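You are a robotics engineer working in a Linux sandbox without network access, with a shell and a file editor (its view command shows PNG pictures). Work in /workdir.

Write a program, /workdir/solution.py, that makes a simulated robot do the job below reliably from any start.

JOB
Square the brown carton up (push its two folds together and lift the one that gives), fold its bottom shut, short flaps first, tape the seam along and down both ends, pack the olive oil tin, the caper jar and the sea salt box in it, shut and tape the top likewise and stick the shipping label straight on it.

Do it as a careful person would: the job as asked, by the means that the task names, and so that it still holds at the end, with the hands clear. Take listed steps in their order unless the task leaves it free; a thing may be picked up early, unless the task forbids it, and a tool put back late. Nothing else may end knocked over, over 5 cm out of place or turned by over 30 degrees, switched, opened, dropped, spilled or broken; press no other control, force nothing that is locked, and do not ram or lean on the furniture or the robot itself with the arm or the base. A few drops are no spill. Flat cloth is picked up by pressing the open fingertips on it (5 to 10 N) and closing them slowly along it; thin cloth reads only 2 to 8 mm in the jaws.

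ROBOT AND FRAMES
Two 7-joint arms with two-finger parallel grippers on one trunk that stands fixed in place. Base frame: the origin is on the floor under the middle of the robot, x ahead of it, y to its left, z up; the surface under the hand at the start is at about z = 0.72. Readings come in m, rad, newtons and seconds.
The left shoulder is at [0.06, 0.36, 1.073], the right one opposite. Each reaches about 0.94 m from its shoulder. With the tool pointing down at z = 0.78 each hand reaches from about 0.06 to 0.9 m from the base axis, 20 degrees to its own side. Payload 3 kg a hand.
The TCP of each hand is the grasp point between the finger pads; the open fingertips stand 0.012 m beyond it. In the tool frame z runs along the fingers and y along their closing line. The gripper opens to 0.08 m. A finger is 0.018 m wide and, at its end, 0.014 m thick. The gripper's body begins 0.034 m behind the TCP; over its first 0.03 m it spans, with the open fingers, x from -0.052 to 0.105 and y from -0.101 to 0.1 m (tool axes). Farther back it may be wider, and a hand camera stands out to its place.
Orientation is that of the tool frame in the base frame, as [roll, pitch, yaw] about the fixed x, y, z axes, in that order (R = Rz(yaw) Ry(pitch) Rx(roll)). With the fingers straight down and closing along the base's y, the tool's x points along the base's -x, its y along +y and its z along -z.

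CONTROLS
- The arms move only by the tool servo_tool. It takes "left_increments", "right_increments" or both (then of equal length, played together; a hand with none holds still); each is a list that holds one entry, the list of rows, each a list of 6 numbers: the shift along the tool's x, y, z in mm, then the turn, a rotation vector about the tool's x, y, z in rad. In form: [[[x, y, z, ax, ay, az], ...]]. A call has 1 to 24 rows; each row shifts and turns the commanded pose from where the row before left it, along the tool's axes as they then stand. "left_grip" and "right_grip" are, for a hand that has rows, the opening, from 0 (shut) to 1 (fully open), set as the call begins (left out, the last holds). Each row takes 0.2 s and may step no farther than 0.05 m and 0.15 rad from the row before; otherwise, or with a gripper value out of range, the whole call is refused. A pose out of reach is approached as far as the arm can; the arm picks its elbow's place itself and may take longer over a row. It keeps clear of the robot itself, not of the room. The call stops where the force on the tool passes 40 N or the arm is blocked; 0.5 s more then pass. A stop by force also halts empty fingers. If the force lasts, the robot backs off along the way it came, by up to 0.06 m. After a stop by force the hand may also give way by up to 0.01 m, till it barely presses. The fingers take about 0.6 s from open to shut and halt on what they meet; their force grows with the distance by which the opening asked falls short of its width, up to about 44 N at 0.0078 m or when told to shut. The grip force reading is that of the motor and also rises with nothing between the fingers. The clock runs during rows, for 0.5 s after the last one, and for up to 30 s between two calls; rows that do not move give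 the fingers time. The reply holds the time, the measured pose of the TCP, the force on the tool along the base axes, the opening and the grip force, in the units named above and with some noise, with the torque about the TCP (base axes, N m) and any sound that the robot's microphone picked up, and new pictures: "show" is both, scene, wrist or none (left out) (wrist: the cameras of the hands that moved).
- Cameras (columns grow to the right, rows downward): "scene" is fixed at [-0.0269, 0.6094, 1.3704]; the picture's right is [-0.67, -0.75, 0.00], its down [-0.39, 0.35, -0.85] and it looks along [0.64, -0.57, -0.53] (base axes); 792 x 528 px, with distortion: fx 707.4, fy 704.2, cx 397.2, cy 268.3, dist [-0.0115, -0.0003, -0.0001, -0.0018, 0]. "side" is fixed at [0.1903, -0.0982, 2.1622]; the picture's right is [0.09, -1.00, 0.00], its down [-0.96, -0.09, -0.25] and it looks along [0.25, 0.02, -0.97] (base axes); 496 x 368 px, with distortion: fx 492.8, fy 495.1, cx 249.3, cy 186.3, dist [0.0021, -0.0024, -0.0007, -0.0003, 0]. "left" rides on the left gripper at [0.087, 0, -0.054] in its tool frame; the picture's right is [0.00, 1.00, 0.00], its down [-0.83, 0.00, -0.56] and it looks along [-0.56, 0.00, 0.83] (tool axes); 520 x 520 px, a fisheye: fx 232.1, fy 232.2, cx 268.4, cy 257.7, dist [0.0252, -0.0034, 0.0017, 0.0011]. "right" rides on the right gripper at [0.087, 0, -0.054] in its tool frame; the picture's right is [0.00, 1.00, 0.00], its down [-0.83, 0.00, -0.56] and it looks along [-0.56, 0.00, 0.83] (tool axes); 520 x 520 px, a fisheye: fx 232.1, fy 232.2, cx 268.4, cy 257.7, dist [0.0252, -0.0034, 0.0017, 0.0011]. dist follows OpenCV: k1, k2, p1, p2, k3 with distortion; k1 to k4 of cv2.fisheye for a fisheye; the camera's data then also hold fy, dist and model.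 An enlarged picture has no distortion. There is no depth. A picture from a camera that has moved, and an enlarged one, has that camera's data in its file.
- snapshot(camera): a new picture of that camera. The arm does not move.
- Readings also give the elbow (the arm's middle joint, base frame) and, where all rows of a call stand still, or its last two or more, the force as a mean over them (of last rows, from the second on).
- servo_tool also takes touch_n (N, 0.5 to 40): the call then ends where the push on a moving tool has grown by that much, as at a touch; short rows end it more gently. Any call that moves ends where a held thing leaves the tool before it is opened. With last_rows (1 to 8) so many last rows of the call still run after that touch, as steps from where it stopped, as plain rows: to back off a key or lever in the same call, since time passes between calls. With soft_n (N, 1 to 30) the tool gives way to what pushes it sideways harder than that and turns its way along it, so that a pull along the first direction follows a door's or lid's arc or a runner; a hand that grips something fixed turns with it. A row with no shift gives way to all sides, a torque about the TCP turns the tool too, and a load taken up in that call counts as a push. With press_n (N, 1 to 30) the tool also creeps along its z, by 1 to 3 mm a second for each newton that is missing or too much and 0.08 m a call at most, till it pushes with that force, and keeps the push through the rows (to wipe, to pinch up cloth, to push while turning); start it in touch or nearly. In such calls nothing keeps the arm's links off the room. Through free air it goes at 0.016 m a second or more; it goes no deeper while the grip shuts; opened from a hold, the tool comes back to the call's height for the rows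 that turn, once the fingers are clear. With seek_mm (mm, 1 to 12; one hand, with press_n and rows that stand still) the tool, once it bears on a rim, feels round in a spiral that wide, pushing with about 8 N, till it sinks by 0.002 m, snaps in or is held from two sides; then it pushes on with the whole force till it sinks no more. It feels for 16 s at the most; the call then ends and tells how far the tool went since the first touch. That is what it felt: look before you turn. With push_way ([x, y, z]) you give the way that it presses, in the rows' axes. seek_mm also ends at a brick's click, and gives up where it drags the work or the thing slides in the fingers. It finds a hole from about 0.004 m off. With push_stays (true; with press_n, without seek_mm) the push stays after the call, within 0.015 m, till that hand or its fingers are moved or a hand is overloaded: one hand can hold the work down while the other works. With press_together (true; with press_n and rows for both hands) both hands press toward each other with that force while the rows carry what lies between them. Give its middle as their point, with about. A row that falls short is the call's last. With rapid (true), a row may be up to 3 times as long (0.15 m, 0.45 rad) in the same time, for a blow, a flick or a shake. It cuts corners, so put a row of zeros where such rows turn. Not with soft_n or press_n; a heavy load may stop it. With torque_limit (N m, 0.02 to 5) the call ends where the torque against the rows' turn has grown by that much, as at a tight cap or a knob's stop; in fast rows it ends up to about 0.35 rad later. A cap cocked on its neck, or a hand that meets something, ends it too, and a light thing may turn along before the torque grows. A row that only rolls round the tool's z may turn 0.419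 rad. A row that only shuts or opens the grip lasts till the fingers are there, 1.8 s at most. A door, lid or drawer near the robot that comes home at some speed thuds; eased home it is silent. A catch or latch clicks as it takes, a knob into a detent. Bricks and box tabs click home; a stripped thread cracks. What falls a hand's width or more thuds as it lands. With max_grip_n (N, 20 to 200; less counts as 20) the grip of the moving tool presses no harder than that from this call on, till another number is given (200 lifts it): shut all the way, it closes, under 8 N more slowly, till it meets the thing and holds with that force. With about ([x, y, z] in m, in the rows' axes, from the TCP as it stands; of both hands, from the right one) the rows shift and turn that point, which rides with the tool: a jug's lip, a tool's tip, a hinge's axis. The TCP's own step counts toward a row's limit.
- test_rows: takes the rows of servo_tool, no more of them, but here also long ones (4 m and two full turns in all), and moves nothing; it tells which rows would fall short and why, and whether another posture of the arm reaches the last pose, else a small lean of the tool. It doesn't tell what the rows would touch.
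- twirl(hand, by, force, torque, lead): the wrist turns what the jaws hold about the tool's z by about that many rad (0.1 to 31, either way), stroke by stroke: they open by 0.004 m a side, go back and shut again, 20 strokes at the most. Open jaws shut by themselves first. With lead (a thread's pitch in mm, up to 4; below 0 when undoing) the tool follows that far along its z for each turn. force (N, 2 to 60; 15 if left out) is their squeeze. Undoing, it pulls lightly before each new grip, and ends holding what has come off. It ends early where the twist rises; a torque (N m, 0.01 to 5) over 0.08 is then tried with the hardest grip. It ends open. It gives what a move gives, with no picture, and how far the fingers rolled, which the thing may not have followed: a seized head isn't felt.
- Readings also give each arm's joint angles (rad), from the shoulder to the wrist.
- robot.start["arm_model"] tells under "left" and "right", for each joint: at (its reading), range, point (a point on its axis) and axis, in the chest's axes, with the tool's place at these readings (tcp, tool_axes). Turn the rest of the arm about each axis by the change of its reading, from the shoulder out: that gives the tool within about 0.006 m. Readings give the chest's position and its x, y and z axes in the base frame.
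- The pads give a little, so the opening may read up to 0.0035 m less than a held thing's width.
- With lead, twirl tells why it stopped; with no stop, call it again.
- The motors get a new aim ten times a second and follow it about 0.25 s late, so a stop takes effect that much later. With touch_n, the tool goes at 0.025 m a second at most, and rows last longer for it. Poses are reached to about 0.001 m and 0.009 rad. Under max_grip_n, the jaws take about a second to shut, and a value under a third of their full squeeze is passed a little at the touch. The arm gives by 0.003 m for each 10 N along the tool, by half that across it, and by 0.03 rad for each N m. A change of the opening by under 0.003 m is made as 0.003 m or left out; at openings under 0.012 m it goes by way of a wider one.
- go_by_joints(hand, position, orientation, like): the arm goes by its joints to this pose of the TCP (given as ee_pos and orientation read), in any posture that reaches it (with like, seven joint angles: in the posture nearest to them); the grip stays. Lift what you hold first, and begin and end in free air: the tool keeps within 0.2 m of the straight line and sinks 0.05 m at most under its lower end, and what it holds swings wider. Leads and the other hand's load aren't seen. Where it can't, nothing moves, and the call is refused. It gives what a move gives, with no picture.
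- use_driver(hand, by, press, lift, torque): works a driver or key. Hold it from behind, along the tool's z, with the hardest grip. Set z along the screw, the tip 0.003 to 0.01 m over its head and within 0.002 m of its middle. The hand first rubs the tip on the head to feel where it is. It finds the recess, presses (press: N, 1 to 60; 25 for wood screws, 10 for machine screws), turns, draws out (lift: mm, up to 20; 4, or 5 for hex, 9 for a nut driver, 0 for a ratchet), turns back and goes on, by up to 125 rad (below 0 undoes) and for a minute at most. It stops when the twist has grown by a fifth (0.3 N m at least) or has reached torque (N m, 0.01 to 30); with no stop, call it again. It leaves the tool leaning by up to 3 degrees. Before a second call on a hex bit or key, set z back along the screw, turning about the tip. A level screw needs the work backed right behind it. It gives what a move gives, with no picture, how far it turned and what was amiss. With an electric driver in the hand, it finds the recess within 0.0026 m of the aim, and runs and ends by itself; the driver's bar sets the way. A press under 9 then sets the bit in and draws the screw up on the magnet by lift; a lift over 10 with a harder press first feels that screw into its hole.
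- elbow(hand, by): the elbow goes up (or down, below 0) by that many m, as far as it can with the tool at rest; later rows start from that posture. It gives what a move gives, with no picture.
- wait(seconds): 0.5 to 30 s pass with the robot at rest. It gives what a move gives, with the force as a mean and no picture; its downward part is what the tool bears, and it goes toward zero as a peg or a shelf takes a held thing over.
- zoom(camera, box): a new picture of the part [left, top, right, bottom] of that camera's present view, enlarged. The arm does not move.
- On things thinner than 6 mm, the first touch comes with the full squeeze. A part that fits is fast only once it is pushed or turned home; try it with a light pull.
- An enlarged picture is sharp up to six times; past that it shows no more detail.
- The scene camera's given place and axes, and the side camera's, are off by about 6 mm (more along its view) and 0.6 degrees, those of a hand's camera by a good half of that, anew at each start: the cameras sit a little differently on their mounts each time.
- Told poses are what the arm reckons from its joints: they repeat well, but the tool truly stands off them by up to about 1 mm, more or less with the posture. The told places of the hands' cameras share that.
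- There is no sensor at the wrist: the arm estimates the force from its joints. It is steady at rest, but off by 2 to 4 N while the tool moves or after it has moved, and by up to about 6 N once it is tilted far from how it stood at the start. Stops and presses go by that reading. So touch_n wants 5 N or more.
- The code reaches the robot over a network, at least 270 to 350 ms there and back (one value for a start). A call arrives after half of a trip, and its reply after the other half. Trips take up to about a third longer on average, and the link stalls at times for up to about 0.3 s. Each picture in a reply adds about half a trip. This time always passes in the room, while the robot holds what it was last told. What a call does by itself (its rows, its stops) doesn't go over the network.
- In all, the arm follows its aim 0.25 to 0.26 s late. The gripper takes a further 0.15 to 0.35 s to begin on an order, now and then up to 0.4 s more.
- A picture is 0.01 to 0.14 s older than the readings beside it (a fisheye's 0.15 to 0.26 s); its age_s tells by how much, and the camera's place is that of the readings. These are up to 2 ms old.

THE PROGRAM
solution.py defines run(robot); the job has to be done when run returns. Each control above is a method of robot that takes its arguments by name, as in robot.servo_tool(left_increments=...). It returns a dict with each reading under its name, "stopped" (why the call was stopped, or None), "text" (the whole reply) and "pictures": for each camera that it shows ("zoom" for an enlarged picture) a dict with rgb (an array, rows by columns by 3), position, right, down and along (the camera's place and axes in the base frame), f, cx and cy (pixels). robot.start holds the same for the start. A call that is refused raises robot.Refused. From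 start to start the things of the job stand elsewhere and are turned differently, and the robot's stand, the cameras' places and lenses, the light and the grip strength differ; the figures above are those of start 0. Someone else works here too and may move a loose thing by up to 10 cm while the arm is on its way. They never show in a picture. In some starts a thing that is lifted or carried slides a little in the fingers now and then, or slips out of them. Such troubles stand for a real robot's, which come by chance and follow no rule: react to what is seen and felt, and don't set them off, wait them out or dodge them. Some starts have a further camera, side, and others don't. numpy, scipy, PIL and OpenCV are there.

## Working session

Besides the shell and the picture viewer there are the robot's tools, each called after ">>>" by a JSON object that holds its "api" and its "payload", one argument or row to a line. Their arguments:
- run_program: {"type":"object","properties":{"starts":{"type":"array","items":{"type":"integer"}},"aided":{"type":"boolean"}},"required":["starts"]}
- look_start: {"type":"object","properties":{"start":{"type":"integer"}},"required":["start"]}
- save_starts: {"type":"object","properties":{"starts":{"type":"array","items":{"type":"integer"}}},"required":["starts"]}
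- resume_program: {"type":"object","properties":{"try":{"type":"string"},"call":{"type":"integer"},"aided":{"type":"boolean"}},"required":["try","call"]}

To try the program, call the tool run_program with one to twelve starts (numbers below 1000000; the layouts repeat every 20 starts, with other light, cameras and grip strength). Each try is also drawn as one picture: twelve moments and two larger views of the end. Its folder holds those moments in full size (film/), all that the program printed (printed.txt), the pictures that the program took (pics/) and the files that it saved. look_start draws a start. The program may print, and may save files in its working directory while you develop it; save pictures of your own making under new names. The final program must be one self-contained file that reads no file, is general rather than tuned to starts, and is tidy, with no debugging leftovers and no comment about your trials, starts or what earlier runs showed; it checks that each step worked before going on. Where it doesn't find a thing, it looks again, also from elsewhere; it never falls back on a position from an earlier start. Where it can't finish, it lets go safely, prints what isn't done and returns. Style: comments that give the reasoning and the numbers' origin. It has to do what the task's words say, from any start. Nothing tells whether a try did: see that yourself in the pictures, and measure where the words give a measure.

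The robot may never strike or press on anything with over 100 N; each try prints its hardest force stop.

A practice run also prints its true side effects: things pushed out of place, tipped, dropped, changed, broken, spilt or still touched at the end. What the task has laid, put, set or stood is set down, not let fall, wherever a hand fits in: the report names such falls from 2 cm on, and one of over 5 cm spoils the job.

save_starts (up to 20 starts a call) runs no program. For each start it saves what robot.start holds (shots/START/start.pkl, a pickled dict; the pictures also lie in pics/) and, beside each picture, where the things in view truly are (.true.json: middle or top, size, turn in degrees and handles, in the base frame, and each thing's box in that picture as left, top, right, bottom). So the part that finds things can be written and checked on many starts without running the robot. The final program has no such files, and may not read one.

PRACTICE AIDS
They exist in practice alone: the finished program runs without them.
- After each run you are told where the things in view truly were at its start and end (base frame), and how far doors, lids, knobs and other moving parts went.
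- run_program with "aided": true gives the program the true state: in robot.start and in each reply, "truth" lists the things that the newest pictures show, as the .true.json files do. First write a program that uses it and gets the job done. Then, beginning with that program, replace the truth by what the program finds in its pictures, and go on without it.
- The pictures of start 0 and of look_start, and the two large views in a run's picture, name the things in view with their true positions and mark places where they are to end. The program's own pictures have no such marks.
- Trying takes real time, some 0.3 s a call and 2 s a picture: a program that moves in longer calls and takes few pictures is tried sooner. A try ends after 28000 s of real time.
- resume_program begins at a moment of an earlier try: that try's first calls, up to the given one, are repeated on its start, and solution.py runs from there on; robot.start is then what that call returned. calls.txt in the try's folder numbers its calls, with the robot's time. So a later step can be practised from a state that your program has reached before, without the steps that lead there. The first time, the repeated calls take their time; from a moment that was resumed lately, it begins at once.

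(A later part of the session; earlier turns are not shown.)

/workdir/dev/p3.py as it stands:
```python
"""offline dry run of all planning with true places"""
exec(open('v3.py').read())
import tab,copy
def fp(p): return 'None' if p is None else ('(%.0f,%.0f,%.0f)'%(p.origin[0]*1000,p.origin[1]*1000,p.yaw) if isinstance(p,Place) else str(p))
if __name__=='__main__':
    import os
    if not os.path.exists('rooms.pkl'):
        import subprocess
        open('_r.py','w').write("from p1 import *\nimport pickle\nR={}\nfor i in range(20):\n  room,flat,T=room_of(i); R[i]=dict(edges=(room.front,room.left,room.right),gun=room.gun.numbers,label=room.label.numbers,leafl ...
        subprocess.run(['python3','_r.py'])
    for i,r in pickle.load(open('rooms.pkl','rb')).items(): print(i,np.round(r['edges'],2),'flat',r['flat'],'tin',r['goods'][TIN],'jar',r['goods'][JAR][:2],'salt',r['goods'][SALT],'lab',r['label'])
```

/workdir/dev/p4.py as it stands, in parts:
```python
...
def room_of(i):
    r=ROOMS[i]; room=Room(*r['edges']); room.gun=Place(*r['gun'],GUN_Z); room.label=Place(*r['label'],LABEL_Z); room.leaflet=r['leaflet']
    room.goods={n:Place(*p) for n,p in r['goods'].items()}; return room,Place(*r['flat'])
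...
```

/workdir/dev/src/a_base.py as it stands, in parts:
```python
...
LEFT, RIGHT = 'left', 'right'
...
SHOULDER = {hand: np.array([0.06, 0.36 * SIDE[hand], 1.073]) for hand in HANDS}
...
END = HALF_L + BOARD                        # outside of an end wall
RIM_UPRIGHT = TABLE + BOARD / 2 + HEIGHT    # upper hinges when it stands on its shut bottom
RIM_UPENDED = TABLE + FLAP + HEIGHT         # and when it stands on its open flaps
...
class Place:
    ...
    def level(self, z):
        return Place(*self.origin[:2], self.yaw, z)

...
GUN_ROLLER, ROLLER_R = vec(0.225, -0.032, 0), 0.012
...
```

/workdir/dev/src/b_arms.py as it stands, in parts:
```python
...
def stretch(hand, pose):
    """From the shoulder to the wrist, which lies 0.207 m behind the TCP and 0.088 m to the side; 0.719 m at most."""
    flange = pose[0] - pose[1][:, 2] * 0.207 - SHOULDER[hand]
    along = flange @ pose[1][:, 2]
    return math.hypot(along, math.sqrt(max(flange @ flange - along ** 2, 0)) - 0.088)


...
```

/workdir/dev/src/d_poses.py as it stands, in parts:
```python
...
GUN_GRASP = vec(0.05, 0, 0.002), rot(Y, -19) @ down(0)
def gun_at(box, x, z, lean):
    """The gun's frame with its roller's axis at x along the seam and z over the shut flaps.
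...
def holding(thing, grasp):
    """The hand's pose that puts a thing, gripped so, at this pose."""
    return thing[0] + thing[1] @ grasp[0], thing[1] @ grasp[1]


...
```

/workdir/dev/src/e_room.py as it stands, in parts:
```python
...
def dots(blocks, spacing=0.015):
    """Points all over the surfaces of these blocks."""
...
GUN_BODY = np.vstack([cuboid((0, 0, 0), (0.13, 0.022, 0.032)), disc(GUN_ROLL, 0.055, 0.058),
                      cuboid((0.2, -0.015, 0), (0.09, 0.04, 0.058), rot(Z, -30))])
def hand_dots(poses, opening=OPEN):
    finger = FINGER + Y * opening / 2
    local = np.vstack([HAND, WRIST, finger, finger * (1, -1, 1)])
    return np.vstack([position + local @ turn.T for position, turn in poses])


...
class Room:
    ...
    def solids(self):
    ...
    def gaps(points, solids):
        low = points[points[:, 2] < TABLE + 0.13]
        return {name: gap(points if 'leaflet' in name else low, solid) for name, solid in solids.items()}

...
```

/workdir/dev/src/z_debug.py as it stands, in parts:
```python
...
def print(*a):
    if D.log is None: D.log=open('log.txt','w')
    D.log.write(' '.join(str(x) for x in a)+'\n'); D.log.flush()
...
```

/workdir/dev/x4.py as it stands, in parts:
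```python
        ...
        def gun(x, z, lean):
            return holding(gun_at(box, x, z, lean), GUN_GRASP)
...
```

```bash
cd /workdir/runs; tail -22 087_start124/log.txt | cut -c1-200; echo; grep " F " 082_start124/log.txt | cut -c1-200
```

```text
  hover v091l (0.7,-0.3) -0.2 a0.77 b0.02
  #106 see (442,-135,43.5) d(-6,1) (2,90,90,90,90) a0.74 e(-0.2,0.4,0.0)max1.7 dyaw0.5 kbf=90 fbf=90 ftf=4 lbf=90 lw=89 rbf=90
  find_gun gun (511,-390,6.8) e(1.4,0.0,0.8)
  refit v112r (511,-390,6.9) e(1.1,-0.2,0.9) a0.72 d0.8
  refit v114r (511,-391,6.9) e(1.4,-0.5,0.9) a0.62 d1.0
  #119 moved red tape gun (594,-363,749)->(593,-364,789) yaw7.0 tilt0
  #121 moved red tape gun (593,-364,789)->(594,-363,1048) yaw7.0 tilt0
  F free (-4.5,-2.2,-2.2) o22.1 (0.8,0.3,-2.4) L (2.8,-3.9,15.1) 
  F (0.009, -0.04) (-0.1,-2.8,-2.5) o22.4 (2.1,0.0,-1.8) L (2.5,-3.8,15.3) 
  F (0.0125, -0.022) (-1.0,-1.9,-4.2) o22.8 (1.7,-0.7,-1.8) L (2.5,-3.9,15.2) 
  F (0.016, -0.004) (-1.8,-1.0,-5.9) o23.1 (1.5,-0.3,-1.7) L (2.2,-4.0,14.8) 
  F (0.013, 0.006) (-4.2,-0.3,-3.3) o22.8 (0.7,-0.1,-1.2) L (2.5,-4.2,14.8) 
  F over (-4.5,-1.8,-3.0) o22.1 (0.8,0.5,-1.6) L (2.7,-4.3,14.7) 
  F ('top', 0) (-2.0,-0.9,2.7) o22.1 (0.7,0.7,1.0) L (2.7,-4.2,14.7) heard: rip
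  F ('top', 0.002) (-1.4,-1.5,5.9) o22.1 (0.5,0.5,1.8) L (2.8,-4.5,14.5) 
  F ('top', 0.004) (-1.4,-1.7,6.7) o22.4 (1.3,0.0,2.1) L (2.5,-4.3,14.5) 
  F mid (-3.3,-3.2,7.2) o22.8 (1.3,0.2,1.4) L (2.8,-4.0,14.8) heard: rip
  #138 servo heard: snap
  #141 moved red tape gun (594,-363,1048)->(565,-292,1129) yaw-136.0 tilt90
  tape (0.317,0.010,0.010) v141l
FAILED #141 Trouble('end')
run:2562 do:2573 shut_and_tape:2340 roll_tape:2595 

  F free (-4.8,-2.2,-3.8) o22.1 (-0.1,-0.0,0.9) L (1.9,-3.1,15.3) 
  F (0.003, -0.04) (-1.1,-1.0,-3.5) o22.1 (1.3,-0.3,0.7) L (1.7,-3.3,15.6) 
  F (0.006, -0.04) (-0.6,-0.8,-2.6) o22.1 (1.3,-0.8,0.5) L (1.6,-3.4,15.4) heard: rip
  F (0.009, -0.04) (-0.2,-1.6,-3.1) o22.4 (1.1,-0.3,1.5) L (1.6,-3.4,15.5) 
  F (0.01, -0.034) (-2.9,-2.1,-4.7) o22.8 (1.5,-0.0,0.7) L (1.6,-3.3,15.6) 
  F (0.011, -0.028) (-1.2,-1.5,-4.7) o22.8 (1.4,-0.0,1.1) L (1.6,-3.2,15.6) 
  F (0.012, -0.022) (-1.0,-0.8,-4.7) o22.8 (1.7,-0.4,0.4) L (1.5,-3.2,15.5) 
  F (0.013, -0.016) (-1.1,-0.6,-4.8) o23.1 (1.6,0.1,0.7) L (1.4,-3.1,15.7) 
  F (0.0145, -0.01) (-0.5,-1.4,-4.3) o23.1 (1.8,0.2,0.8) L (1.4,-3.2,15.5) 
  F (0.016, -0.004) (-0.4,-1.8,-3.9) o23.5 (1.2,1.0,0.7) L (1.4,-2.9,15.5) heard: rip
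  F (0.013, 0.006) (-3.9,-1.3,-3.3) o23.5 (0.6,0.7,0.3) L (1.3,-3.0,15.5) 
  F over (-4.9,0.1,-3.5) o22.1 (0.6,0.8,-0.2) L (1.5,-3.4,15.7) 
  F ('top', 0) (-3.8,-1.2,1.9) o22.1 (-0.3,1.0,1.0) L (1.7,-3.1,15.4) heard: rip
  F ('top', 0.002) (-3.5,-0.8,5.3) o22.1 (0.3,0.3,2.3) L (1.6,-3.4,15.3) 
  F ('top', 0.004) (-3.6,-1.9,6.6) o22.4 (-0.1,0.5,2.1) L (1.8,-3.2,15.4) 
  F mid (-1.2,-0.4,7.3) o22.8 (1.1,0.3,2.1) L (1.7,-3.3,14.9) heard: rip
```

View /workdir/runs/087_start124/end.png

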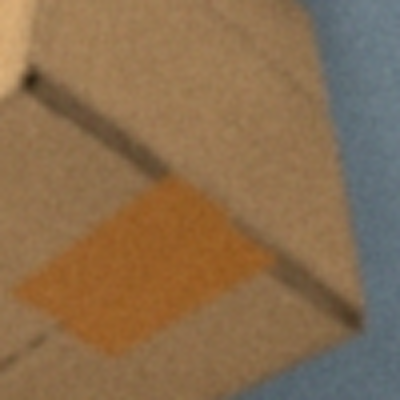

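```bash
cd /workdir/dev; cat /tmp/f.py | head -30; grep -h "gun lifted" ../runs/07[4-9]*/log.txt ../runs/081*/log.txt | sed 's/.*ff\([0-9]*\).*/\1/' | sort -n | uniq -c | tr '\n' ';'
sed -i 's/^LEAN=0.*/LEAN=-36; STEP=0.005; REST=1/; s/^WAY=.*/WAY=[(0.009,-0.04),(0.0125,-0.022),(0.016,-0.004),(0.013,0.006)]/' x4.py; ./B 081_start124 5 last=6 x4.py
```

```text
import glob,re,numpy as np
# for each taping: forces of the calls after the last check_gun
for d in sorted(glob.glob('/workdir/runs/081_*')+glob.glob('/workdir/runs/079_*')):
    L=open(d+'/log.txt').read().split('\n'); Qs={}
    for l in open(d+'/q.txt'):
        m=re.match(r'(\d+) (\d+) (\w+) L\((.*?)\) F\((.*?)\) o(\S+) q\(.*?\) R\((.*?)\) F\((.*?)\) o(\S+)',l)
        Qs[int(m[1])]=(m[3],eval(m[4]),eval(m[5]),eval(m[7]),eval(m[8]),float(m[9]))
    yaw=0;ff='?';pend=None
    for l in L:
        m=re.search(r'see \((-?\d+),(-?\d+),(-?[\d.]+)\)',l)
        if m: yaw=float(m[3]); bx=np.array([int(m[1]),int(m[2])]); err=re.search(r'e\((.*?)\)',l[l.index(' a0'):] if ' a0' in l else l)
        m=re.search(r'ff(\d+)',l)
        if m: ff=m[1]
        m=re.search(r'#(\d+) moved red.*tilt(8|9)\d',l)
        if m:
            n=int(m[1]); c,s=np.cos(np.radians(yaw)),np.sin(np.radians(yaw)); loc=lambda f:(round(f[0]*c+f[1]*s),round(-f[0]*s+f[1]*c),f[2])
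            e=eval(err[1]) if err else (0,0,0)
            pend=f"{d[-12:]} #{n} ff{ff} e{loc(e)[:2]} "+' '.join(f"{loc(Qs[k][4])[::2]}o{Qs[k][5]:.0f}" for k in range(n+1,n+5))+f" L{Qs[n+2][2][2]}"
        if l.startswith('  tape') and pend: print(pend.replace(', ',','),l[7:26]); pend=None
      5 20;      9 21;      3 23;      1 25;      2 27;     13 30;      4 31;      5 32;      6 33;      5 35;      4 37;     16 38;      2 40;      3 41;      5 42;      1 43;      4 44;     11 45;resume 081_start124 call 86
```

>>> {"api": "resume_program", "payload": {
  "try": "081_start124",
  "call": 86,
  "aided": true
}}

```text
start 124: the program ran to its end; ended at 367 s after 72 calls; force stops 0; side effects: order gun is still touched; picture: runs/088_start124/film.png
truly, at the start (base frame, m): brown carton middle [0.552, -0.034, 0.722], turned -95.0 degrees; olive oil tin middle [0.421, 0.143, 0.74], turned -178.0 degrees; brown carton inside top [0.508, -0.03, 0.793], turned -95.0 degrees; caper jar middle [0.358, 0.236, 0.753], turned 135.0 degrees; sea salt box middle [0.583, 0.157, 0.74], turned -43.0 degrees; shipping label middle [0.704, 0.076, 0.795], turned -69.0 degrees; brown carton back wall middle [0.54, -0.173, 0.731], turned to 178.0 degrees (shut 90.0, open 0.0); brown carton back bottom flap middle [0.454, -0.165, 0.731], turned to 0.0 degrees (shut 90.0, open 0.0); brown carton front bottom flap middle [0.466, -0.026, 0.722], turned to 0.0 degrees (shut 90.0, open 0.0); brown carton left wall middle [0.556, 0.001, 0.728], turned to 2.0 degrees (shut 90.0, open 0.0); brown carton left bottom flap middle [0.473, 0.009, 0.728], turned to 0.0 degrees (shut 90.0, open 0.0); brown carton right wall middle [0.537, -0.208, 0.724], turned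 to 2.0 degrees (shut 90.0, open 0.0); brown carton right bottom flap middle [0.455, -0.2, 0.724], turned to -0.0 degrees (shut 90.0, open 0.0); brown carton back top flap middle [0.626, -0.181, 0.731], turned to 0.0 degrees (shut 90.0, open 0.0); brown carton front top flap middle [0.638, -0.041, 0.722], turned to 0.0 degrees (shut 90.0, open 0.0); brown carton left top flap middle [0.638, -0.006, 0.728], turned to 0.0 degrees (shut 90.0, open 0.0)
truly, at the end (base frame, m): brown carton middle [0.402, -0.093, 0.841], turned -138.0 degrees; olive oil tin middle [0.421, 0.143, 0.74], turned -178.0 degrees; brown carton inside top [0.451, -0.146, 0.886], turned -138.0 degrees; caper jar middle [0.358, 0.236, 0.753], turned 135.0 degrees; sea salt box middle [0.583, 0.157, 0.74], turned -43.0 degrees; shipping label middle [0.704, 0.076, 0.795], turned -69.0 degrees; red tape gun middle [0.571, -0.307, 1.127], turned -131.0 degrees; brown carton left bottom flap middle [0.501, -0.099, 0.888], turned to 89.6 degrees (shut 90.0, open 0.0); brown carton left wall middle [0.528, -0.076, 0.841], turned to 88.4 degrees (shut 90.0, open 0.0); brown carton front bottom flap middle [0.426, -0.12, 0.893], turned to 88.2 degrees (shut 90.0, open 0.0); brown carton back bottom flap middle [0.472, -0.176, 0.893], turned to 88.3 degrees (shut 90.0, open 0.0); brown carton right bottom flap middle [0.397, -0.196, 0.888], turned to 89.6 degrees (shut 90.0, open 0.0); brown carton left top flap middle [0.528, -0.076, 0.759], turned to 0.0 degrees (shut 90.0, open 0.0); brown carton back wall middle [0.496, -0.202, 0.841], turned to 91.6 degrees (shut 90.0, open 0.0); brown carton front top flap middle [0.403, -0.094, 0.755], turned to 1.6 degrees (shut 90.0, open 0.0); label feeder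 middle [0.728, 0.086, 0.757], turned -69.0 degrees
truly, parts that move: brown carton back wall turns from 90 (shut) to 0 (open) degrees: 178 at the start, 90.5 to 178 on the way, 91.6 at the end; brown carton back bottom flap turns from 90 (shut) to 0 (open) degrees: 0 at the start, -0.1 to 90.3 on the way, 88.3 at the end; brown carton front bottom flap turns from 90 (shut) to 0 (open) degrees: 0 at the start, 0 to 90.3 on the way, 88.2 at the end; brown carton left wall turns from 90 (shut) to 0 (open) degrees: 2 at the start, 2 to 89.5 on the way, 88.4 at the end; brown carton left bottom flap turns from 90 (shut) to 0 (open) degrees: 0 at the start, 0 to 96 on the way, 89.6 at the end; brown carton right wall turns from 90 (shut) to 0 (open) degrees: 2 at the start, 2 to 89.5 on the way, 88.4 at the end; brown carton right bottom flap turns from 90 (shut) to 0 (open) degrees: -0 at the start, -0 to 95.4 on the way, 89.6 at the end; brown carton back top flap turns from 90 (shut) to 0 (open) degrees: 0 at the start, -1.8 to 0.9 on the way, 0.5 at the end
```

```bash
cd /workdir/runs; grep -v "moved \|refit" 088_start124/log.txt | tail -22 | cut -c1-170
```

```text
[5] shutting and taping the bottom #87 t213
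  hover v091l (0.4,0.0) -0.2 a0.73 b0.02
  #106 see (450,-145,42.6) d(1,-9) (2,90,90,90,90) a0.76 e(-0.0,0.5,0.0)max1.5 dyaw0.6 kbf=90 fbf=90 ftf=4 lbf=90 lw=89 rbf=90
  find_gun gun (511,-390,6.9) e(1.4,-0.1,0.9)
  #118 servo stopped in row 5 (right hand): the held thing left the tool; the commanded pose is now the measured one
taking the tape gun: stopped in row 5 (right hand): the held thing left the tool; the commanded pose is now the measured one
  find_gun gun (515,-392,7.2) e(1.9,-0.5,0.2)
  F free (-4.8,0.6,-3.6) o22.1 (-1.0,1.0,-0.2) L (2.3,-3.1,8.4) 
  F (0.009, -0.04) (-0.2,-1.1,-5.1) o23.1 (0.2,0.7,0.3) L (1.3,-3.1,8.6) heard: rip
  F (0.0125, -0.022) (-0.3,-0.7,-5.1) o23.8 (0.1,0.1,0.9) L (1.1,-3.1,8.7) heard: rip
  F (0.016, -0.004) (-0.3,-1.4,-6.3) o24.1 (0.1,0.5,0.9) L (1.2,-2.9,8.8) 
  F (0.013, 0.006) (-3.6,-1.6,-5.4) o24.1 (-0.5,0.7,0.4) L (1.2,-2.8,8.8) 
  F over (-4.9,-0.6,-3.9) o22.1 (-1.0,0.4,0.7) L (1.5,-3.2,5.5) heard: rip
  F ('top', 0) (-3.2,-2.6,6.2) o22.1 (-0.7,0.8,3.7) L (1.4,-3.3,4.8) heard: rip
  F ('top', 0.002) (-3.7,-2.1,5.6) o22.4 (-0.9,0.9,3.5) L (1.4,-3.3,4.9) 
  F ('top', 0.004) (-3.4,-1.5,7.6) o22.8 (-0.6,0.2,4.1) L (1.1,-3.5,4.9) 
  F mid (-3.3,-2.8,6.8) o23.5 (-0.5,0.3,3.9) L (1.0,-3.4,4.9) rd: rip, rip
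  #152 servo heard: snap
  tape (0.415,0.064,0.010) v155l
FAILED #155 Trouble('end')
run:2562 do:2573 shut_and_tape:2340 roll_tape:2595 
```

View /workdir/runs/088_start124/end.png

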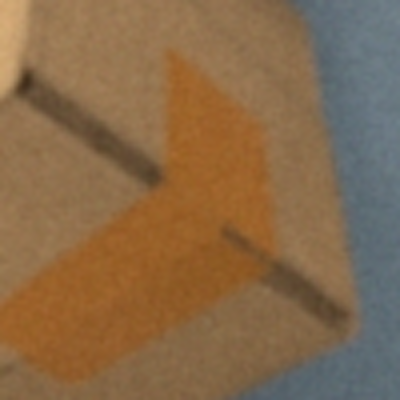

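```bash
cd /workdir/dev; cat src/e_room.py
```

```text
# ---------------------------------------------------------------- room to work

def dots(blocks, spacing=0.015):
    """Points all over the surfaces of these blocks."""
    points = []
    for corner, *edges in blocks:
        ticks = [np.linspace(0, 1, int(np.linalg.norm(edge) / spacing) + 2) for edge in edges]
        grid = np.stack(np.meshgrid(*ticks), -1).reshape(-1, 3)
        points.append(corner + grid[(grid % 1 == 0).any(1)] @ edges)
    return np.vstack(points)


# In tool axes, from the robot's description and its pictures: the body, the
# plug opposite the camera, the camera, and the wrist behind them.
HAND = dots(np.vstack([cuboid((0, 0, -0.044), (0.05, 0.202, 0.02)), cuboid((0, 0, -0.08), (0.064, 0.202, 0.045)),
                       cuboid((-0.04, 0, -0.075), (0.024, 0.04, 0.05)), cuboid((0.0875, 0, -0.054), (0.035, 0.036, 0.036))]))
WRIST = dots(cuboid((0, 0, -0.19), (0.1, 0.1, 0.17)), 0.03)
FINGER = dots(np.vstack([cuboid((0, 0.007, 0), (0.018, 0.014, 0.024)), cuboid((0, 0.013, -0.025), (0.021, 0.026, 0.018))]))
GUN_BODY = np.vstack([cuboid((0, 0, 0), (0.13, 0.022, 0.032)), disc(GUN_ROLL, 0.055, 0.058),
                      cuboid((0.2, -0.015, 0), (0.09, 0.04, 0.058), rot(Z, -30))])


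def hand_dots(poses, opening=OPEN):
    finger = FINGER + Y * opening / 2
    local = np.vstack([HAND, WRIST, finger, finger * (1, -1, 1)])
    return np.vstack([position + local @ turn.T for position, turn in poses])


def thinned(*clouds):
    """One point for each cube of 8 mm, and only those lower than the leaflet's top, the highest thing there."""
    points = np.vstack(clouds)
    points = points[points[:, 2] < TABLE + 0.28]
    return points[np.unique(np.round(points / 0.008), axis=0, return_index=True)[1]]


def prism(place, x, y, top, corners=4):
    """An upright solid as the rows (normal, offset) of its faces; x and y are half its sides."""
    faces = [(*Z, top)]
    for k in range(corners):
        normal = rot(Z, place.yaw + 360 * k / corners) @ X
        faces.append((*normal, normal @ place.origin + (y if k % 2 else x)))
    return np.array(faces)


def good_solid(name, place):
    length, width, height = GOODS[name]
    if name == TIN:                             # its spout stands out by 12 mm at +x
        return prism(place.shifted(0.006, 0), length / 2 + 0.006, width / 2, TABLE + height)
    return prism(place, length / 2, width / 2, TABLE + height, 8 if name == JAR else 4)


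def gap(points, solid):
    return float((points @ solid[:, :3].T - solid[:, 3]).max(1).min()) if len(points) else 1.0


def nearness(room):
    """Coming within 20 mm of a thing costs more the nearer it is, and 4 mm is too near."""
    return (max(0.02 - room, 0) / 0.008) ** 2 + 100 * (room < 0.004)


CARRY = TABLE + 0.26                        # the TCP's height when it carries a good over the upright flaps

# What it costs to set a good aside: the larger, the harder it is to find room for it.
PRICES = {JAR: 3, SALT: 5, TIN: 7}

# What to do, the goods that are in its way, the points that it passes through, and its cost.
Plan = collections.namedtuple('Plan', 'choice blocking points cost')


class Room:
    """Where the things on the table stand, and how near a set of points comes to them."""

    def __init__(self, front, left, right):
        self.front, self.left, self.right = front, left, right
        self.goods, self.gun, self.label, self.leaflet = {}, None, None, None
        self.stuck = set()                      # goods for which there is no other place

    def on_table(self, x, y, margin=0.0):
        return self.front + margin < x < self.front + 0.7 - margin and self.right + margin < y < self.left - margin

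    def solids(self):
        slope = vec(-0.8, 0, 0.6)               # the leaflet leans back by 37 degrees

        def leaflet(foot, left, right):
            return np.array([(*slope, slope @ vec(foot, 0, TABLE)), (*Y, left), (*-Y, -right), (*Z, TABLE + 0.265)])
        return {
            'leaflet': leaflet(*(self.leaflet or (self.front + 0.4, self.left - 0.25, self.right))),
            # The feeder, with the label that juts out of it.
            'feeder': prism(self.label.shifted(0.0275, 0), 0.0595, 0.06, LABEL_Z),
            'label': np.vstack([prism(self.label, LABEL_L / 2, LABEL_W / 2, LABEL_Z), (*-Z, 0.003 - LABEL_Z)]),
            'roll': prism(self.gun.shifted(*GUN_ROLL[:2]), 0.055, 0.055, TABLE + 0.058, 8),
            'handle': prism(self.gun, 0.065, 0.012, TABLE + 0.046),
            'nose': prism(self.gun.shifted(0.2, -0.015, -30), 0.045, 0.02, TABLE + 0.058),
            # The next table has a leaflet too; low lids lie on it from 0.055 m beyond the edge on, and tall pots from 0.125 m.
            'next leaflet': leaflet(self.front + 0.46, self.left + 0.5, self.left + 0.02),
            'lids': np.array([(*-Y, -self.left - 0.055), (*Z, TABLE + 0.026)]),
            'pots': np.array([(*-Y, -self.left - 0.125), (*Z, TABLE + 0.1)]),
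            **{name: good_solid(name, place) for name, place in self.goods.items()}}

    @staticmethod
    def gaps(points, solids):
        low = points[points[:, 2] < TABLE + 0.13]
        return {name: gap(points if 'leaflet' in name else low, solid) for name, solid in solids.items()}

    def choose(self, options, skip=(), extra=None, dearer=1.0, later=None):
        """The best of (cost, choice, points) options, where points is a function; returns a Plan.

        Goods may be in the way at a price, since they can be set aside. later
        tells what a choice will cost in later steps.
        """
        solids = {name: solid for name, solid in {**self.solids(), **(extra or {})}.items() if name not in skip}
        prices = {name: price * dearer for name, price in PRICES.items() if name not in self.stuck}
        best = Plan(None, [], None, 50.0)
        for cost, choice, points in sorted(options, key=lambda option: option[0]):
            if cost >= best.cost:
                break
            points, blocking = points(), []
            for name, room in self.gaps(points, solids).items():
                price = prices.get(name, math.inf) + max(0.004 - room, 0) / 0.01
                if price < nearness(room):
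                    blocking.append(name)
                cost += min(price, nearness(room))
            if cost < best.cost and later:
                cost += later(choice)
            if cost < best.cost:
                best = Plan(choice, blocking, points, cost)
        return best


def around(place, reach, step=0.01):
    ticks = np.arange(-reach, reach + 1e-6, step)
    return [(place.origin[0] + x, place.origin[1] + y) for x in ticks for y in ticks]


def between(a, b, count):
    return [Place(*(a.numbers + (b.numbers - a.numbers) * k), a.origin[2]) for k in np.linspace(0, 1, count)]


def sweep(cloud, *places):
    return lambda: np.vstack([place.level(0).spread(cloud) for place in places])


def carton_dots(rim, lower, skew=0, long=0):
    return dots(standing_carton(rim, lower)(vec(0, 0, 0, skew, 0, long, 0, long)), 0.02)


def taping_way(box):
    """The gun's frames where it reaches farthest out."""
    r = ROLLER_R
    return [gun_at(box, *spot) for spot in ((END + r + 0.012, -0.04, -25), (END + r + 0.012, 0.02, -18), (END, r, -25),
                                            (-END - r, -0.052, 72), (-END - 0.03, -0.052, 40))]


class Clouds:
    """All that the carton, the hands and the gun pass through in each step, about a place at the origin."""

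    def __init__(self):
        here = Place(0, 0, 0)
        upended, upright = here.level(RIM_UPENDED), here.level(RIM_UPRIGHT)
        self.flat = thinned(dots(lying_carton(vec(0, 0, 0, 2)), 0.02))
        self.squaring = thinned(
            self.flat, dots(lying_carton(vec(0, -SQUARE_DRIFT, 0, 60)), 0.02),
            hand_dots([pose for rise, slack in ((2, 0.021), (14, 0), (25, 0), (40, 0), (56, 0), (60, 0.02))
                       for pose in squaring(here, rise, slack)], 0.05),
            hand_dots([level_pinch(here, vec(x, -SQUARE_DRIFT - 0.07, TABLE + 0.125), 0) for x in (-0.1, -0.15)], 0.04))
        self.upended = thinned(carton_dots(RIM_UPENDED, 0))
        self.skewed = thinned(self.upended, carton_dots(RIM_UPENDED, 0, skew=32),
                              hand_dots([short_push(upended, s, bend) for s in (1, -1) for bend in (0, 150)]))
        gun = dots(GUN_BODY, 0.02)
        taping = [np.vstack([origin + gun @ axes.T for origin, axes in taping_way(box)]
                            + [hand_dots([hold_side(box, -0.008), long_press(box, 1, 90), long_press(box, -1, 90)]),
                               hand_dots([holding(spot, GUN_GRASP) for spot in taping_way(box)], 0.022)])
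                  for box in (upended, upright)]
        self.bottom = thinned(self.upended, taping[0])
        self.holding = {box.origin[2]: np.vstack([dots(standing_carton(box.origin[2], 90)(vec(0, 0, 0, 0, 90, 90, 90, 90)), 0.02),
                                                  hand_dots([hold_long(box, 0)])]) for box in (upended, upright)}
        self.top = thinned(taping[1], *(carton_dots(RIM_UPRIGHT, 90, long=bend) for bend in (-90, -115, -140)),
                           hand_dots([splaying(upright, s, -140) for s in (1, -1)], 0.06))
        clamps = [clamping(upended, s, room) for s in (1, -1) for room in (0, 0.03)]
        middle = upended.level(RIM_UPENDED - HEIGHT / 2)
        self.clamping = thinned(self.upended, hand_dots(clamps, 0.05))
        self.on_end = thinned(dots(carton_on_end(np.zeros(7)), 0.02), hand_dots(
            [carried(pose, middle.origin, quarter_turn(middle, here.level(TABLE + END)))[-1] for pose in clamps], 0.05))
        self.nudging = thinned(dots(cuboid((0, 0, TABLE + 0.053), (2 * END, 0.148, 0.106)), 0.02),
                               hand_dots([nudging(upright, s, room) for s in (1, -1) for room in (0, 0.02)]))


def fetching_room(clouds, gun, box):
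    """How far the hand that fetches the gun stays from the carton and from the hand that holds it shut."""
    return gap(sweep(clouds.holding[box.origin[2]], box)(), prism(gun.shifted(0.005, 0), 0.085, 0.112, CLEAR + 1))


def taping_places(room, clouds, rim):
    """(cost, place) where the right arm can roll the gun over the carton and down both ends.

    By the arm's model that takes 0.42 to 0.48 m from its shoulder: nearer, the
    gun's handle meets the arm, farther, the arm is stretched. Over the upended
    carton the handle is level with the shoulder, so that needs 0.45 m. The seam has to
    point somewhat left of the line from the shoulder, the more so the nearer.
    """
    for distance, bearing in itertools.product(np.arange(0.45 if rim == RIM_UPENDED else 0.42, 0.481, 0.01), np.arange(4, 42, 1.5)):
        x, y, _ = SHOULDER[RIGHT] + rot(Z, bearing) @ X * distance
        place = Place(x, y, 24 + 0.7 * bearing - 130 * (distance - 0.44))
        overhang = room.front + 0.1 - x         # the roller presses 0.085 m before the middle
        cost = ((distance - 0.445) / 0.025) ** 2 + ((bearing - 21) / 14) ** 2 + (max(overhang + 0.02, 0) / 0.02) ** 2
        cost += (max(distance - 0.46, 0) / 0.005) ** 2      # folding may push it 0.01 m farther
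        if overhang < 0.015:
            yield cost + nearness(fetching_room(clouds, room.gun, place.level(rim))), place


def pinching_room(flat, swing):
    """How far the left arm is from its limits when it comes to pinch the risen carton's flap.

    By test_rows its wrist meets the trunk before x = 0.09 and the right arm's base beyond
    y = -0.21, and flips where the hand points less than 30 degrees off the arm's line.
    """
    x, y, _ = backed(level_pinch(flat, flat.at(-0.145, -SQUARE_DRIFT - 0.06), swing), 0.207)[0]
    line = math.degrees(math.atan2(y - SHOULDER[LEFT][1], x - SHOULDER[LEFT][0]))
    return min(x - 0.09, y + 0.21, (flat.yaw + swing - line - 30) * 0.004, 0.06 - y)


def plan_squaring(room, clouds, flat):
    """Where to slide the flat carton so that both hands fit at its folds, and the left one can then turn it."""
    def passing(place):
        # At the start it may lie nearer to a thing than is otherwise allowed.
        return np.vstack([sweep(clouds.squaring, place)(), sweep(clouds.flat * (0.97, 0.97, 1), *between(flat, place, 4)[1:])()])

    options, fold = [], -HALF_L - 2 * HALF_W
    for (x, y), turn in itertools.product(around(flat, 0.15, 0.015), (0, -10, 10, -20, 20, -30, 30, -45, 45)):
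        place = Place(x, y, flat.yaw + turn)
        if abs(place.yaw) < 36 and all(room.on_table(*place.at(-HEIGHT / 2, side)[:2]) for side in (HALF_L, fold)):
            spare = min(max(pinching_room(place, swing) for swing in SWINGS), elbow_room(RIGHT, place.at(0, fold)))
            way = place.apart(flat) + abs(turn) * 0.004
            cost = (way > 0.001) * 0.6 + way / 0.08 + (max(0.04 - spare, 0) / 0.025) ** 2 + (place.yaw / 30) ** 2
            if spare > 0.003:
                options.append((cost, place, lambda place=place: passing(place)))
    return room.choose(options)


def plan_sliding(room, flat, goal):
    """Where on the flat carton, and turned how, the two hands clear the things beside it."""
    places, swings = between(flat, goal, 4), (0, 45, -45, 90, -90)
    options = []
    for stance in itertools.product((0, 0.05), (0, 0.025, -0.025), swings, swings):
        spare = min(elbow_room(RIGHT, sliding(place, -1, stance)[0]) for place in places)
        options.append((np.abs(stance) @ (10, 20, 0.005, 0.005) + (max(0.04 - spare, 0) / 0.016) ** 2, stance,
                        lambda stance=stance: hand_dots([sliding(place, s, stance) for place in places for s in (1, -1)])))
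    return room.choose(options)


def plan_bottom(room, clouds):
    """Where to tape the bottom; from there the carton is also turned on the spot to yaw 0."""
    def turning(place):
        return np.vstack([sweep(clouds.bottom, place)(),
                          sweep(clouds.upended, *between(place, Place(*place.origin[:2], 0), 4)[1:])()])
    return room.choose([(cost, place, lambda place=place: turning(place))
                        for cost, place in taping_places(room, clouds, RIM_UPENDED)])


def plan_short_flaps(room, clouds, station):
    """Near the station, with the seam across the robot so that each hand has one end."""
    def shifting(place):
        return np.vstack([sweep(clouds.skewed, place)(), sweep(clouds.upended, *between(place, station, 5)[1:-1])()])
    places = [Place(x, y, yaw) for x, y in around(station, 0.08, 0.02) for yaw in (70, 80, 90) if x > room.front + 0.1]
    return room.choose([((place.apart(station) / 0.06) ** 2 + abs(place.yaw - 80) / 30, place,
                         lambda place=place: shifting(place)) for place in places])


def plan_clamping(room, clouds, station):
    """The smooth fingers can turn the carton and push it across its seam, but not along it."""
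    places = [Place(*station.origin[:2], yaw).shifted(0, aside)
              for yaw in (0, -10, 10) for aside in np.arange(-0.1, 0.121, 0.01)]
    return room.choose([(place.apart(station) / 0.08 + abs(place.yaw) / 15, place, sweep(clouds.clamping, place))
                        for place in places])


def plan_on_end(room, clouds, near):
    places = [Place(x, y, yaw) for x, y in around(near, 0.12, 0.015) for yaw in (-10, 0) if x > max(room.front + 0.06, 0.42)]
    return room.choose([((place.apart(near) / 0.1) ** 2 + (max(0.5 - place.origin[0], 0) / 0.08) ** 2 + abs(place.yaw + 10) / 40,
                         place, sweep(clouds.on_end, place)) for place in places])


def plan_top(room, clouds):
    """Where to pack the carton and tape its top; its splayed flaps should leave room to take the goods."""
    return room.choose([(cost, place, sweep(clouds.top, place)) for cost, place in taping_places(room, clouds, RIM_UPRIGHT)
                        if stretch(LEFT, top_grip(place, CARRY, 0)) < 0.703],
                       later=lambda box: sum(min(PRICES[name], crowding(room, name, place, box))
                                             for name, place in room.goods.items()))


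def pushing(clouds, box, place):
    """The points that the carton and the hands pass as it is turned on the spot and pushed to that place."""
    turned = Place(*box.origin[:2], place.yaw)
    return sweep(clouds.nudging, *between(box, turned, 3), *between(turned, place, 6)[1:])


def plan_return(room, clouds, box, goal):
    """The first of two pushes across the seam that bring the carton to goal; for this one it is turned off the goal's yaw."""
    along = goal.local(box.origin)[0]
    places = [Place(*box.origin[:2], goal.yaw - turn).shifted(0, -along / math.sin(math.radians(turn))) for turn in (60, 45, 30, -20)]
    return room.choose([(place.apart(box) / 0.08, place, pushing(clouds, box, place))
                        for place in places if room.on_table(*place.origin[:2], 0.05)])


def labelling_room(box):
    """How far the left arm is from its full stretch, and its wrist from the right shoulder, while it labels the carton there.

    The wrist passes 0.2 m behind the carton's middle and 0.08 m left of it; by the arms' model it needs 0.23 m.
    """
    poses = [*sum(laying_way(box), []), *(raised(pose, 0.04) for pose in label_presses(box))]
    return min(0.71 - max(stretch(LEFT, pose) for pose in poses), math.dist(box.at(-0.204, 0.08)[:2], SHOULDER[RIGHT][:2]) - 0.23)


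def plan_labelling(room, clouds, box):
    """Where to push the shut carton so that the left hand gets past it to the label, and reaches its top."""
    fetching = hand_dots(sum(label_way(room.label), []), 0.04)
    options = []
    for yaw, aside in itertools.product(box.yaw - np.arange(0, 61, 10), np.arange(-0.3, 0.301, 0.01)):
        place = Place(*box.origin[:2], yaw, RIM_UPRIGHT).shifted(0, aside)
        spare = min(gap(fetching, prism(place, END, HALF_W + BOARD, RIM_UPRIGHT + BOARD)), labelling_room(place))
        if spare > 0.012 and room.on_table(*place.origin[:2], 0.06):
            way = abs(aside) + abs(yaw - box.yaw) * 0.003
            if way < 0.001:
                return Plan(box, [], None, 0)
            overhang = max(room.front + END - place.origin[0], 0)
            options.append((way / 0.08 + max(0.03 - spare, 0) / 0.01 + overhang / 0.03, place, pushing(clouds, box, place)))
    return room.choose(options)


# How each good is taken and laid in. The hand's body is wider than the carton, so the
# fingertips stop 0.06 m over its floor, and the camera keeps them in its near half.
# The tin is held off its middle, no farther than a 21 N grip bears, picked with a
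# lean and laid in without, so that its far end touches down first. The jar comes
# down along the near wall, past the tin, with the hand leaning away from the short
# flap. The salt box lies on the tin. way: x, height and lean of the fingertips.
Packing = collections.namedtuple('Packing', 'behind depth lean force way')
PACKING = {TIN: Packing(0.036, 0.015, -15, 36, ((-0.018, 0.12, 0), (-0.018, 0.082, 0), (-0.005, 0.068, 0), (-0.005, 0.062, 0))),
           JAR: Packing(0, 0.015, 16, 25, ((-0.053, 0.16, 26), (-0.069, 0.13, 26), (-0.073, 0.09, 22), (-0.072, 0.069, 16))),
           SALT: Packing(0.012, 0.017, 0, 20, ((-0.005, 0.125, 0), (-0.005, 0.072, 0)))}


def good_grip(name, place, turn, lean, roll, packing):
    """The hand at a good, its camera turned so far from the good's x; at the middle unless it is for packing.

    A roll lifts one end of the hand's body over a neighbour; the good tips with the jaws as they shut.
    A tin whose spout will point at the jar has to lie 6 mm farther from it.
    """
    behind = PACKING[name].behind + 0.006 * (name == TIN and turn == 180) if packing else 0
    return top_grip(place.shifted(0, 0, turn).shifted(-behind, 0), TABLE + GOODS[name][2] - PACKING[name].depth, lean, roll)


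def reaching(pose):
    """The cost and the points of the left hand's coming down to this pose; its elbow folds no more at a stretch of 0.2 m."""
    fold = min(stretch(LEFT, raised(pose, up)) for up in (0, 0.05, 0.1, 0.15, 0.2))
    if fold < 0.205 or not (within_reach(LEFT, pose) and within_reach(LEFT, raised(pose, 0.1))):
        return None
    return (abs(yaw_of(LEFT, pose[1]) + 110) / 150 + max(0.24 - fold, 0) / 0.02,
            lambda: hand_dots([pose, raised(pose, 0.03), raised(pose, 0.06)], 0.074))


def grips(name, place, packing):
    """Options for taking a good; their choice is (turn, lean, roll)."""
    for grip in itertools.product(range(0, 360, 15 if name == JAR else 180),
                                  [PACKING[name].lean] if packing else (0, 15, -15, 28, -28),
                                  (0, 8, -8, 15, -15) if name == SALT else (0,)):
        way = reaching(good_grip(name, place, *grip, packing))
        if way:
            yield way[0] + abs(grip[1]) / 30 + abs(grip[2]) / 8, grip, way[1]


def plan_pick(room, name, carton, packing):
    """How to take a good; carton is the solid to keep off."""
    return room.choose(grips(name, room.goods[name], packing), skip=(name,), extra={'carton': carton},
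                       dearer=2 if packing else math.inf)


def open_carton(box):
    """With its long flaps splayed."""
    return prism(box, END, HALF_W + BOARD + FLAP, RIM_UPRIGHT + 0.025)


def crowding(room, name, place, box):
    """What it costs to pack a good from that place into the carton there, the other goods left out."""
    return room.choose(grips(name, place, True), skip=GOODS, extra={'carton': open_carton(box)}).cost


def plan_parking(room, name, grip, carton, needed, wanted, box):
    """Where to set a good down: off the needed points, if possible off the wanted ones, and handy for packing at box."""
    start = room.goods[name]
    body = dots(cuboid((0, 0, TABLE + 0.03), (*vec(*GOODS[name][:2]) + 0.02, 0.06)))
    needed, wanted = (points[points[:, 2] < TABLE + 0.09] for points in (needed, wanted))
    options = []
    for x, y, turn in itertools.product(np.arange(room.front + 0.03, 0.8, 0.015), np.arange(room.left - 0.03, -0.2, -0.015),
                                        range(-90, 91, 45 if name == JAR else 22)):
        place = Place(x, y, start.yaw + turn)
        solid, put = good_solid(name, place), reaching(good_grip(name, place, *grip[:2], 0, False))
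        cost = put and place.apart(start) / 0.25 + put[0] + nearness(gap(needed, solid) - 0.004)
        if put and cost < 50:
            options.append((cost + min(nearness(gap(wanted, solid)), 3), place,
                            lambda place=place, put=put: np.vstack([put[1](), sweep(body, place)()])))
    return room.choose(options, skip=(name,), extra={'carton': carton}, dearer=math.inf,
                       later=lambda place: crowding(room, name, place, box))
```

```bash
cd /workdir/dev; cat p5.py; sed -n 1,60p dry.py
```

```text
exec(open("p4.py").read().split("\nif __name__")[0])
class Dry(Job):
    def __init__(s,i): s.clouds=CL; s.room,flat=room_of(i); s.expect('lying',flat,[2]); s.log=f'{i:2d} '
    def cleared(s,planner,*a):
        room=s.room; room.stuck=set()
        while True:
            plan=planner(room,*a)
            if plan.choice is None: raise Trouble(planner.__name__)
            for n in plan.blocking:
                if not s.set_aside(n,plan.points): room.stuck.add(n); s.log+=f'[stuck {n[-3:]}]'; break
            else:
                g=min((v,k) for k,v in room.gaps(plan.points,room.solids()).items() if not(planner is plan_pick and k==a[0])) if plan.points is not None else (1,'')
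                s.log+=planner.__name__[5:8]+(fp(plan.choice) if planner in(plan_squaring,plan_labelling,plan_pick) else '')+(f'<{g[1][-4:]}{g[0]*1000:.0f}>' if g[0]<0.01 else '')+' '
                return plan.choice
    def set_aside(s,n,needed):
        grip=plan_pick(s.room,n,s.carton_solid(),False).choice
        spot=grip and plan_parking(s.room,n,grip,s.carton_solid(),needed,s.wanted,s.top).choice
        if spot: s.log+=f'[{n[-3:]}>{fp(spot)}]'; s.room.goods[n]=spot
        return spot
    def run(s):
        room=s.room; b=plan_bottom(room,CL); s.station=b.choice
        t=plan_top(room,CL); s.top=t.choice; s.wanted=np.vstack([b.points,t.points,plan_short_flaps(room,CL,s.station).points,plan_clamping(room,CL,s.station).points])
        g=s.cleared(plan_squaring,CL,s.box)
        if g.apart(s.box)>.001 or abs(g.yaw-s.box.yaw)>1: s.cleared(plan_sliding,s.box,g)
        s.expect('lying',g.shifted(0,-SQUARE_DRIFT),[59])
        s.expect('upended',s.cleared(plan_short_flaps,CL,s.station),[0]*5)
        s.expect('upended',s.cleared(plan_bottom,CL),[0,90,90,90,90])
        s.expect('upended',s.cleared(plan_clamping,CL,s.box),[0,90,90,90,90])
        s.expect('on end',s.cleared(plan_on_end,CL,s.box),[0]*4)
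        s.top=s.cleared(plan_top,CL)
        for n in GOODS:
            if crowding(room,n,room.goods[n],s.top)>8 and not s.set_aside(n,sweep(CL.top,s.top)()): s.log+='(later '+n[-3:]+')'
        s.expect('upright',s.top,[0,0,-77,0,-77]); s.carton_solid=lambda:open_carton(s.top)
        for n in GOODS:
            if plan_pick(room,n,s.carton_solid(),True).choice is None:
                if not s.set_aside(n,dots(s.carton_blocks())): raise Trouble('no pick '+n)
            s.cleared(plan_pick,n,s.carton_solid(),True); del room.goods[n]
        s.cleared(plan_labelling,CL,s.box)
if __name__=='__main__':
  for i in map(int,sys.argv[1:]):
    d=Dry(i); t=time.time()
    try: d.run()
    except Trouble as e: d.log+='FAIL '+str(e)
    print(d.log,'%.0fs'%(time.time()-t),flush=True)
"""kinematic dry run of the real Job code: python dry.py seed layouts..."""
import os
os.environ['OPENBLAS_NUM_THREADS']=os.environ['OMP_NUM_THREADS']='1'
import sys,glob,pickle,time,traceback
import aik, kin
from kin import ARM
exec(''.join(open(f).read() for f in sorted(glob.glob('/workdir/dev/src/[a-f]_*.py'))))
from multiprocessing import Pool
ROOMS=pickle.load(open('/workdir/dev/rooms.pkl','rb')); CL=Clouds(); Clouds=lambda:CL
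def fp(p): return '(%.0f,%.0f,%.0f)'%(p.origin[0]*1000,p.origin[1]*1000,p.yaw)
def nr(h,pose,q0):
    q,E,m=aik.sols(h,*pose,300); return q[((q-q0)**2).sum(1).argmin()] if len(q) else None
def step(a,p,R,q):
    for k in range(4):
        p0,R0,P,W=a.fk(q); M=R@R0.T; e=np.r_[p-p0,0.15*np.array((M[2,1]-M[1,2],M[0,2]-M[2,0],M[1,0]-M[0,1]))]
        if np.abs(e).max()<3e-4: break
        J=np.r_[np.cross(W,p0-P).T,0.3*W.T]
        for _ in range(2):
            d=J.T@np.linalg.solve(J@J.T+1e-4*np.eye(6),e); d*=min(1,0.3/(np.abs(d).max()+1e-9))
            hit=(q+d<a.lim[:,0])|(q+d>a.lim[:,1])
            if not hit.any(): break
            J[:,hit]=0
        q=np.clip(q+d,a.lim[:,0],a.lim[:,1])
    return q,np.linalg.norm(e)
class Fake:
    class Refused(Exception): pass
    def __init__(s):
        s.q={h:ARM[h].at.copy() for h in HANDS}; s.cmd={h:ARM[h].fk(s.q[h])[:2] for h in HANDS}; s.open={h:OPEN for h in HANDS}; s.start=dict(arm_model=kin.S['arm_model']); s.notes={}; s.stage=0; s.watch=None
    def reply(s,text='heard: rip snap'):
        r={'text':text,'stopped':None,'chest position':(0,0,1.073)}
        for h in HANDS:
            p,R=s.cmd[h]; r.update({h+'_ee_pos':p,h+'_orientation':Rotation.from_matrix(R).as_euler('xyz'),h+'_opening':s.open[h],h+'_contact_force':np.zeros(3),h+'_finger_force':30,h+'_joint angles':s.q[h]})
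        return r
    def wait(s,**k): return s.reply()
    def where(s):
        f=[x for x in traceback.extract_stack() if x.filename=='<string>' and x.name in vars(Job)]; return f'{s.stage}:{f[-1].name}:{f[-1].lineno}' if f else '?'
    def note(s,kind,v,extra):
        k=(s.where(),kind)
        if k not in s.notes or v<s.notes[k][0]: s.notes[k]=(v,extra)
    def play(s,k,real):
        q=dict(s.q); cmd=dict(s.cmd); hs=[h for h in HANDS if h+'_increments' in k]; worst=0
        for i in range(len(k[hs[0]+'_increments'][0])):
            for h in hs:
                row=np.array(k[h+'_increments'][0][i]); p0,R0=cmd[h]; n=int(max(np.linalg.norm(row[:3])/15,np.linalg.norm(row[3:])/0.06))+1
                for j in range(1,n+1):
                    cmd[h]=p0+R0@row[:3]/1000*j/n,R0@Rotation.from_rotvec(row[3:]*j/n).as_matrix(); q[h],e=step(ARM[h],*cmd[h],q[h])
                worst=max(worst,e)
                if real:
                    m=ARM[h].margin(q[h])
                    if e>0.003: s.note(h[0]+' SHORT',-e*1000,'j%d %s'%(m.argmin()+1,q[h].round(1)))
                    elif m.min()<0.06: s.note(h[0]+' limit',m.min()*100,'j%d %s'%(m.argmin()+1,q[h].round(1)))
                    if i%3==0:
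                        g=aik.selfgap(h,q[h])
                        if g[0]<0.015: s.note(h[0]+' self',g[0]*1000,g[1])
            if real and i%3==0:
                g=aik.gap(q[LEFT],q[RIGHT])
                if g[0]<(0.035 if g[1].endswith('/sh') else 0.012) and not set(g[1].split('/'))<={'hand','cam'}: s.note('gap',g[0]*1000,g[1])
        if real: s.q,s.cmd=q,cmd
        if real and s.watch and s.watch(s.where()): print(s.where(),*[f'{h[0]} {(cmd[h][0]*1000).round()} {q[h].round(2)}' for h in hs])
        return worst
```

```bash
cd /workdir/dev; cat > p9.py <<'E'
exec(open("p4.py").read().split("\nif __name__")[0])
r=ROLLER_R; gun=dots(GUN_BODY,0.02)
for i in range(20):
    room,flat=room_of(i); out=f'{i:2d} '
    for plan,rim in ((plan_bottom,RIM_UPENDED),(plan_top,RIM_UPRIGHT)):
        p=plan(room,CL); box=p.choice.level(rim); out+='%.3f '%math.dist(box.origin[:2],SHOULDER[RIGHT][:2])
        for lean in (-25,-31,-36):
            fr=[gun_at(box,END+r+0.012,-0.04,lean),gun_at(box,END+r+0.012,0.02,lean+7),gun_at(box,END,r,lean)]
            pts=np.vstack([o+gun@a.T for o,a in fr]+[hand_dots([holding(f,GUN_GRASP) for f in fr],0.022)])
            g=room.gaps(pts,{k:v for k,v in room.solids().items() if k not in p.blocking}); k=min(g,key=g.get)
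            out+='[%.0f %s%.0f]'%(max(stretch(RIGHT,holding(f,GUN_GRASP)) for f in fr)*1000,k[:3],g[k]*1000)
        out+=' | '
    print(out,flush=True)
E
python p9.py
```

```text
{'name': 'red tape gun', 'centre': [0.643, -0.25, 0.747], 'size': [0.307, 0.125, 0.058], 'yaw': -99.0, 'tilt': 176, 'foot_top_z': [0.707, 0.788], 'handles': [[0.675, -0.161, 0.741]]} ['brown carton', 'brown carton back bottom flap', 'brown carton back top flap', 'brown carton back wall', 'brown carton front bottom flap', 'brown carton front top flap', 'brown carton inside', 'brown carton left bottom flap', 'brown carton left wall', 'brown carton right bottom flap', 'brown carton right top flap', 'brown carton right wall', 'caper jar', 'olive oil tin', 'sea salt box', 'shipping label']
[[ 0.694 -0.157 79.992  0.084  0.037]
 [ 0.644 -0.269 78.111  0.06   0.022]]
[[ 0.696 -0.154 79.38   0.091  0.034]
 [ 0.639 -0.269 78.69   0.054  0.02 ]]
[[ 0.703 -0.176 77.905  0.041  0.025]
 [ 0.638 -0.264 77.735  0.054  0.02 ]]
[[ 0.706 -0.155 78.232  0.103  0.031]
 [ 0.643 -0.273 78.69   0.058  0.021]]
 0 0.460 [697 sea108][718 sea108][734 lab69] | 0.460 [700 lab39][721 lab32][739 lab29] | 
 1 0.450 [695 lab52][715 lab51][730 lab49] | 0.420 [672 lab10][693 lab0][710 lab1] | 
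 2 0.460 [701 lab95][721 lab95][737 fee54] | 0.460 [703 lab21][725 lab14][742 lab10] | 
 3 0.450 [695 lab49][715 lab50][730 lab49] | 0.420 [673 lab19][694 lab19][711 lab19] | 
 4 0.450 [690 lab91][710 lab92][726 fee54] | 0.440 [684 lab18][706 lab9][723 lab1] | 
 5 0.450 [695 lab55][715 lab56][730 fee54] | 0.430 [680 lab18][701 lab11][718 lab3] | 
 6 0.460 [698 lab44][718 lab42][735 lab42] | 0.450 [692 lab13][714 lab8][731 lab8] | 
 7 0.450 [695 fee46][715 fee48][730 fee49] | 0.440 [694 fee15][715 fee7][731 fee1] | 
 8 0.450 [693 lea25][713 lea6][729 lea-10] | 0.440 [681 lab27][703 lab26][720 sea21] | 
 9 0.450 [695 lab33][715 lab35][730 lab37] | 0.430 [686 fee6][706 fee-5][723 fee-14] | 
10 0.450 [684 lab34][705 lab35][721 lab37] | 0.430 [672 lab27][694 lab27][711 sea21] | 
11 0.450 [695 fee47][715 fee49][730 lea47] | 0.440 [694 fee14][715 fee7][731 fee1] | 
12 0.450 [693 fee37][713 lea25][729 lea7] | 0.430 [680 fee6][701 fee-5][718 lea-19] | 
13 0.450 [695 lab46][715 lab47][730 lab49] | 0.440 [684 fee18][706 fee18][723 fee17] | 
14 0.450 [695 lea24][715 lea6][730 lea-11] | 0.420 [668 lab16][689 fee14][706 fee13] | 
15 0.460 [703 lab53][723 lab51][739 lab49] | 0.460 [705 fee24][726 fee25][743 fee24] | 
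16 0.450 [696 fee33][716 fee34][732 fee34] | 0.420 [678 fee6][699 fee-2][715 fee-11] | 
17 0.450 [695 cap54][715 cap54][730 lea50] | 0.420 [678 lab19][698 lab10][715 lab2] | 
18 0.450 [695 lea32][715 lea14][730 lea-2] | 0.420 [669 lab6][690 lab0][707 lab4] | 
19 0.460 [705 fee54][725 fee51][741 fee49] | 0.460 [704 lab13][725 lab8][742 lab8] | 
```

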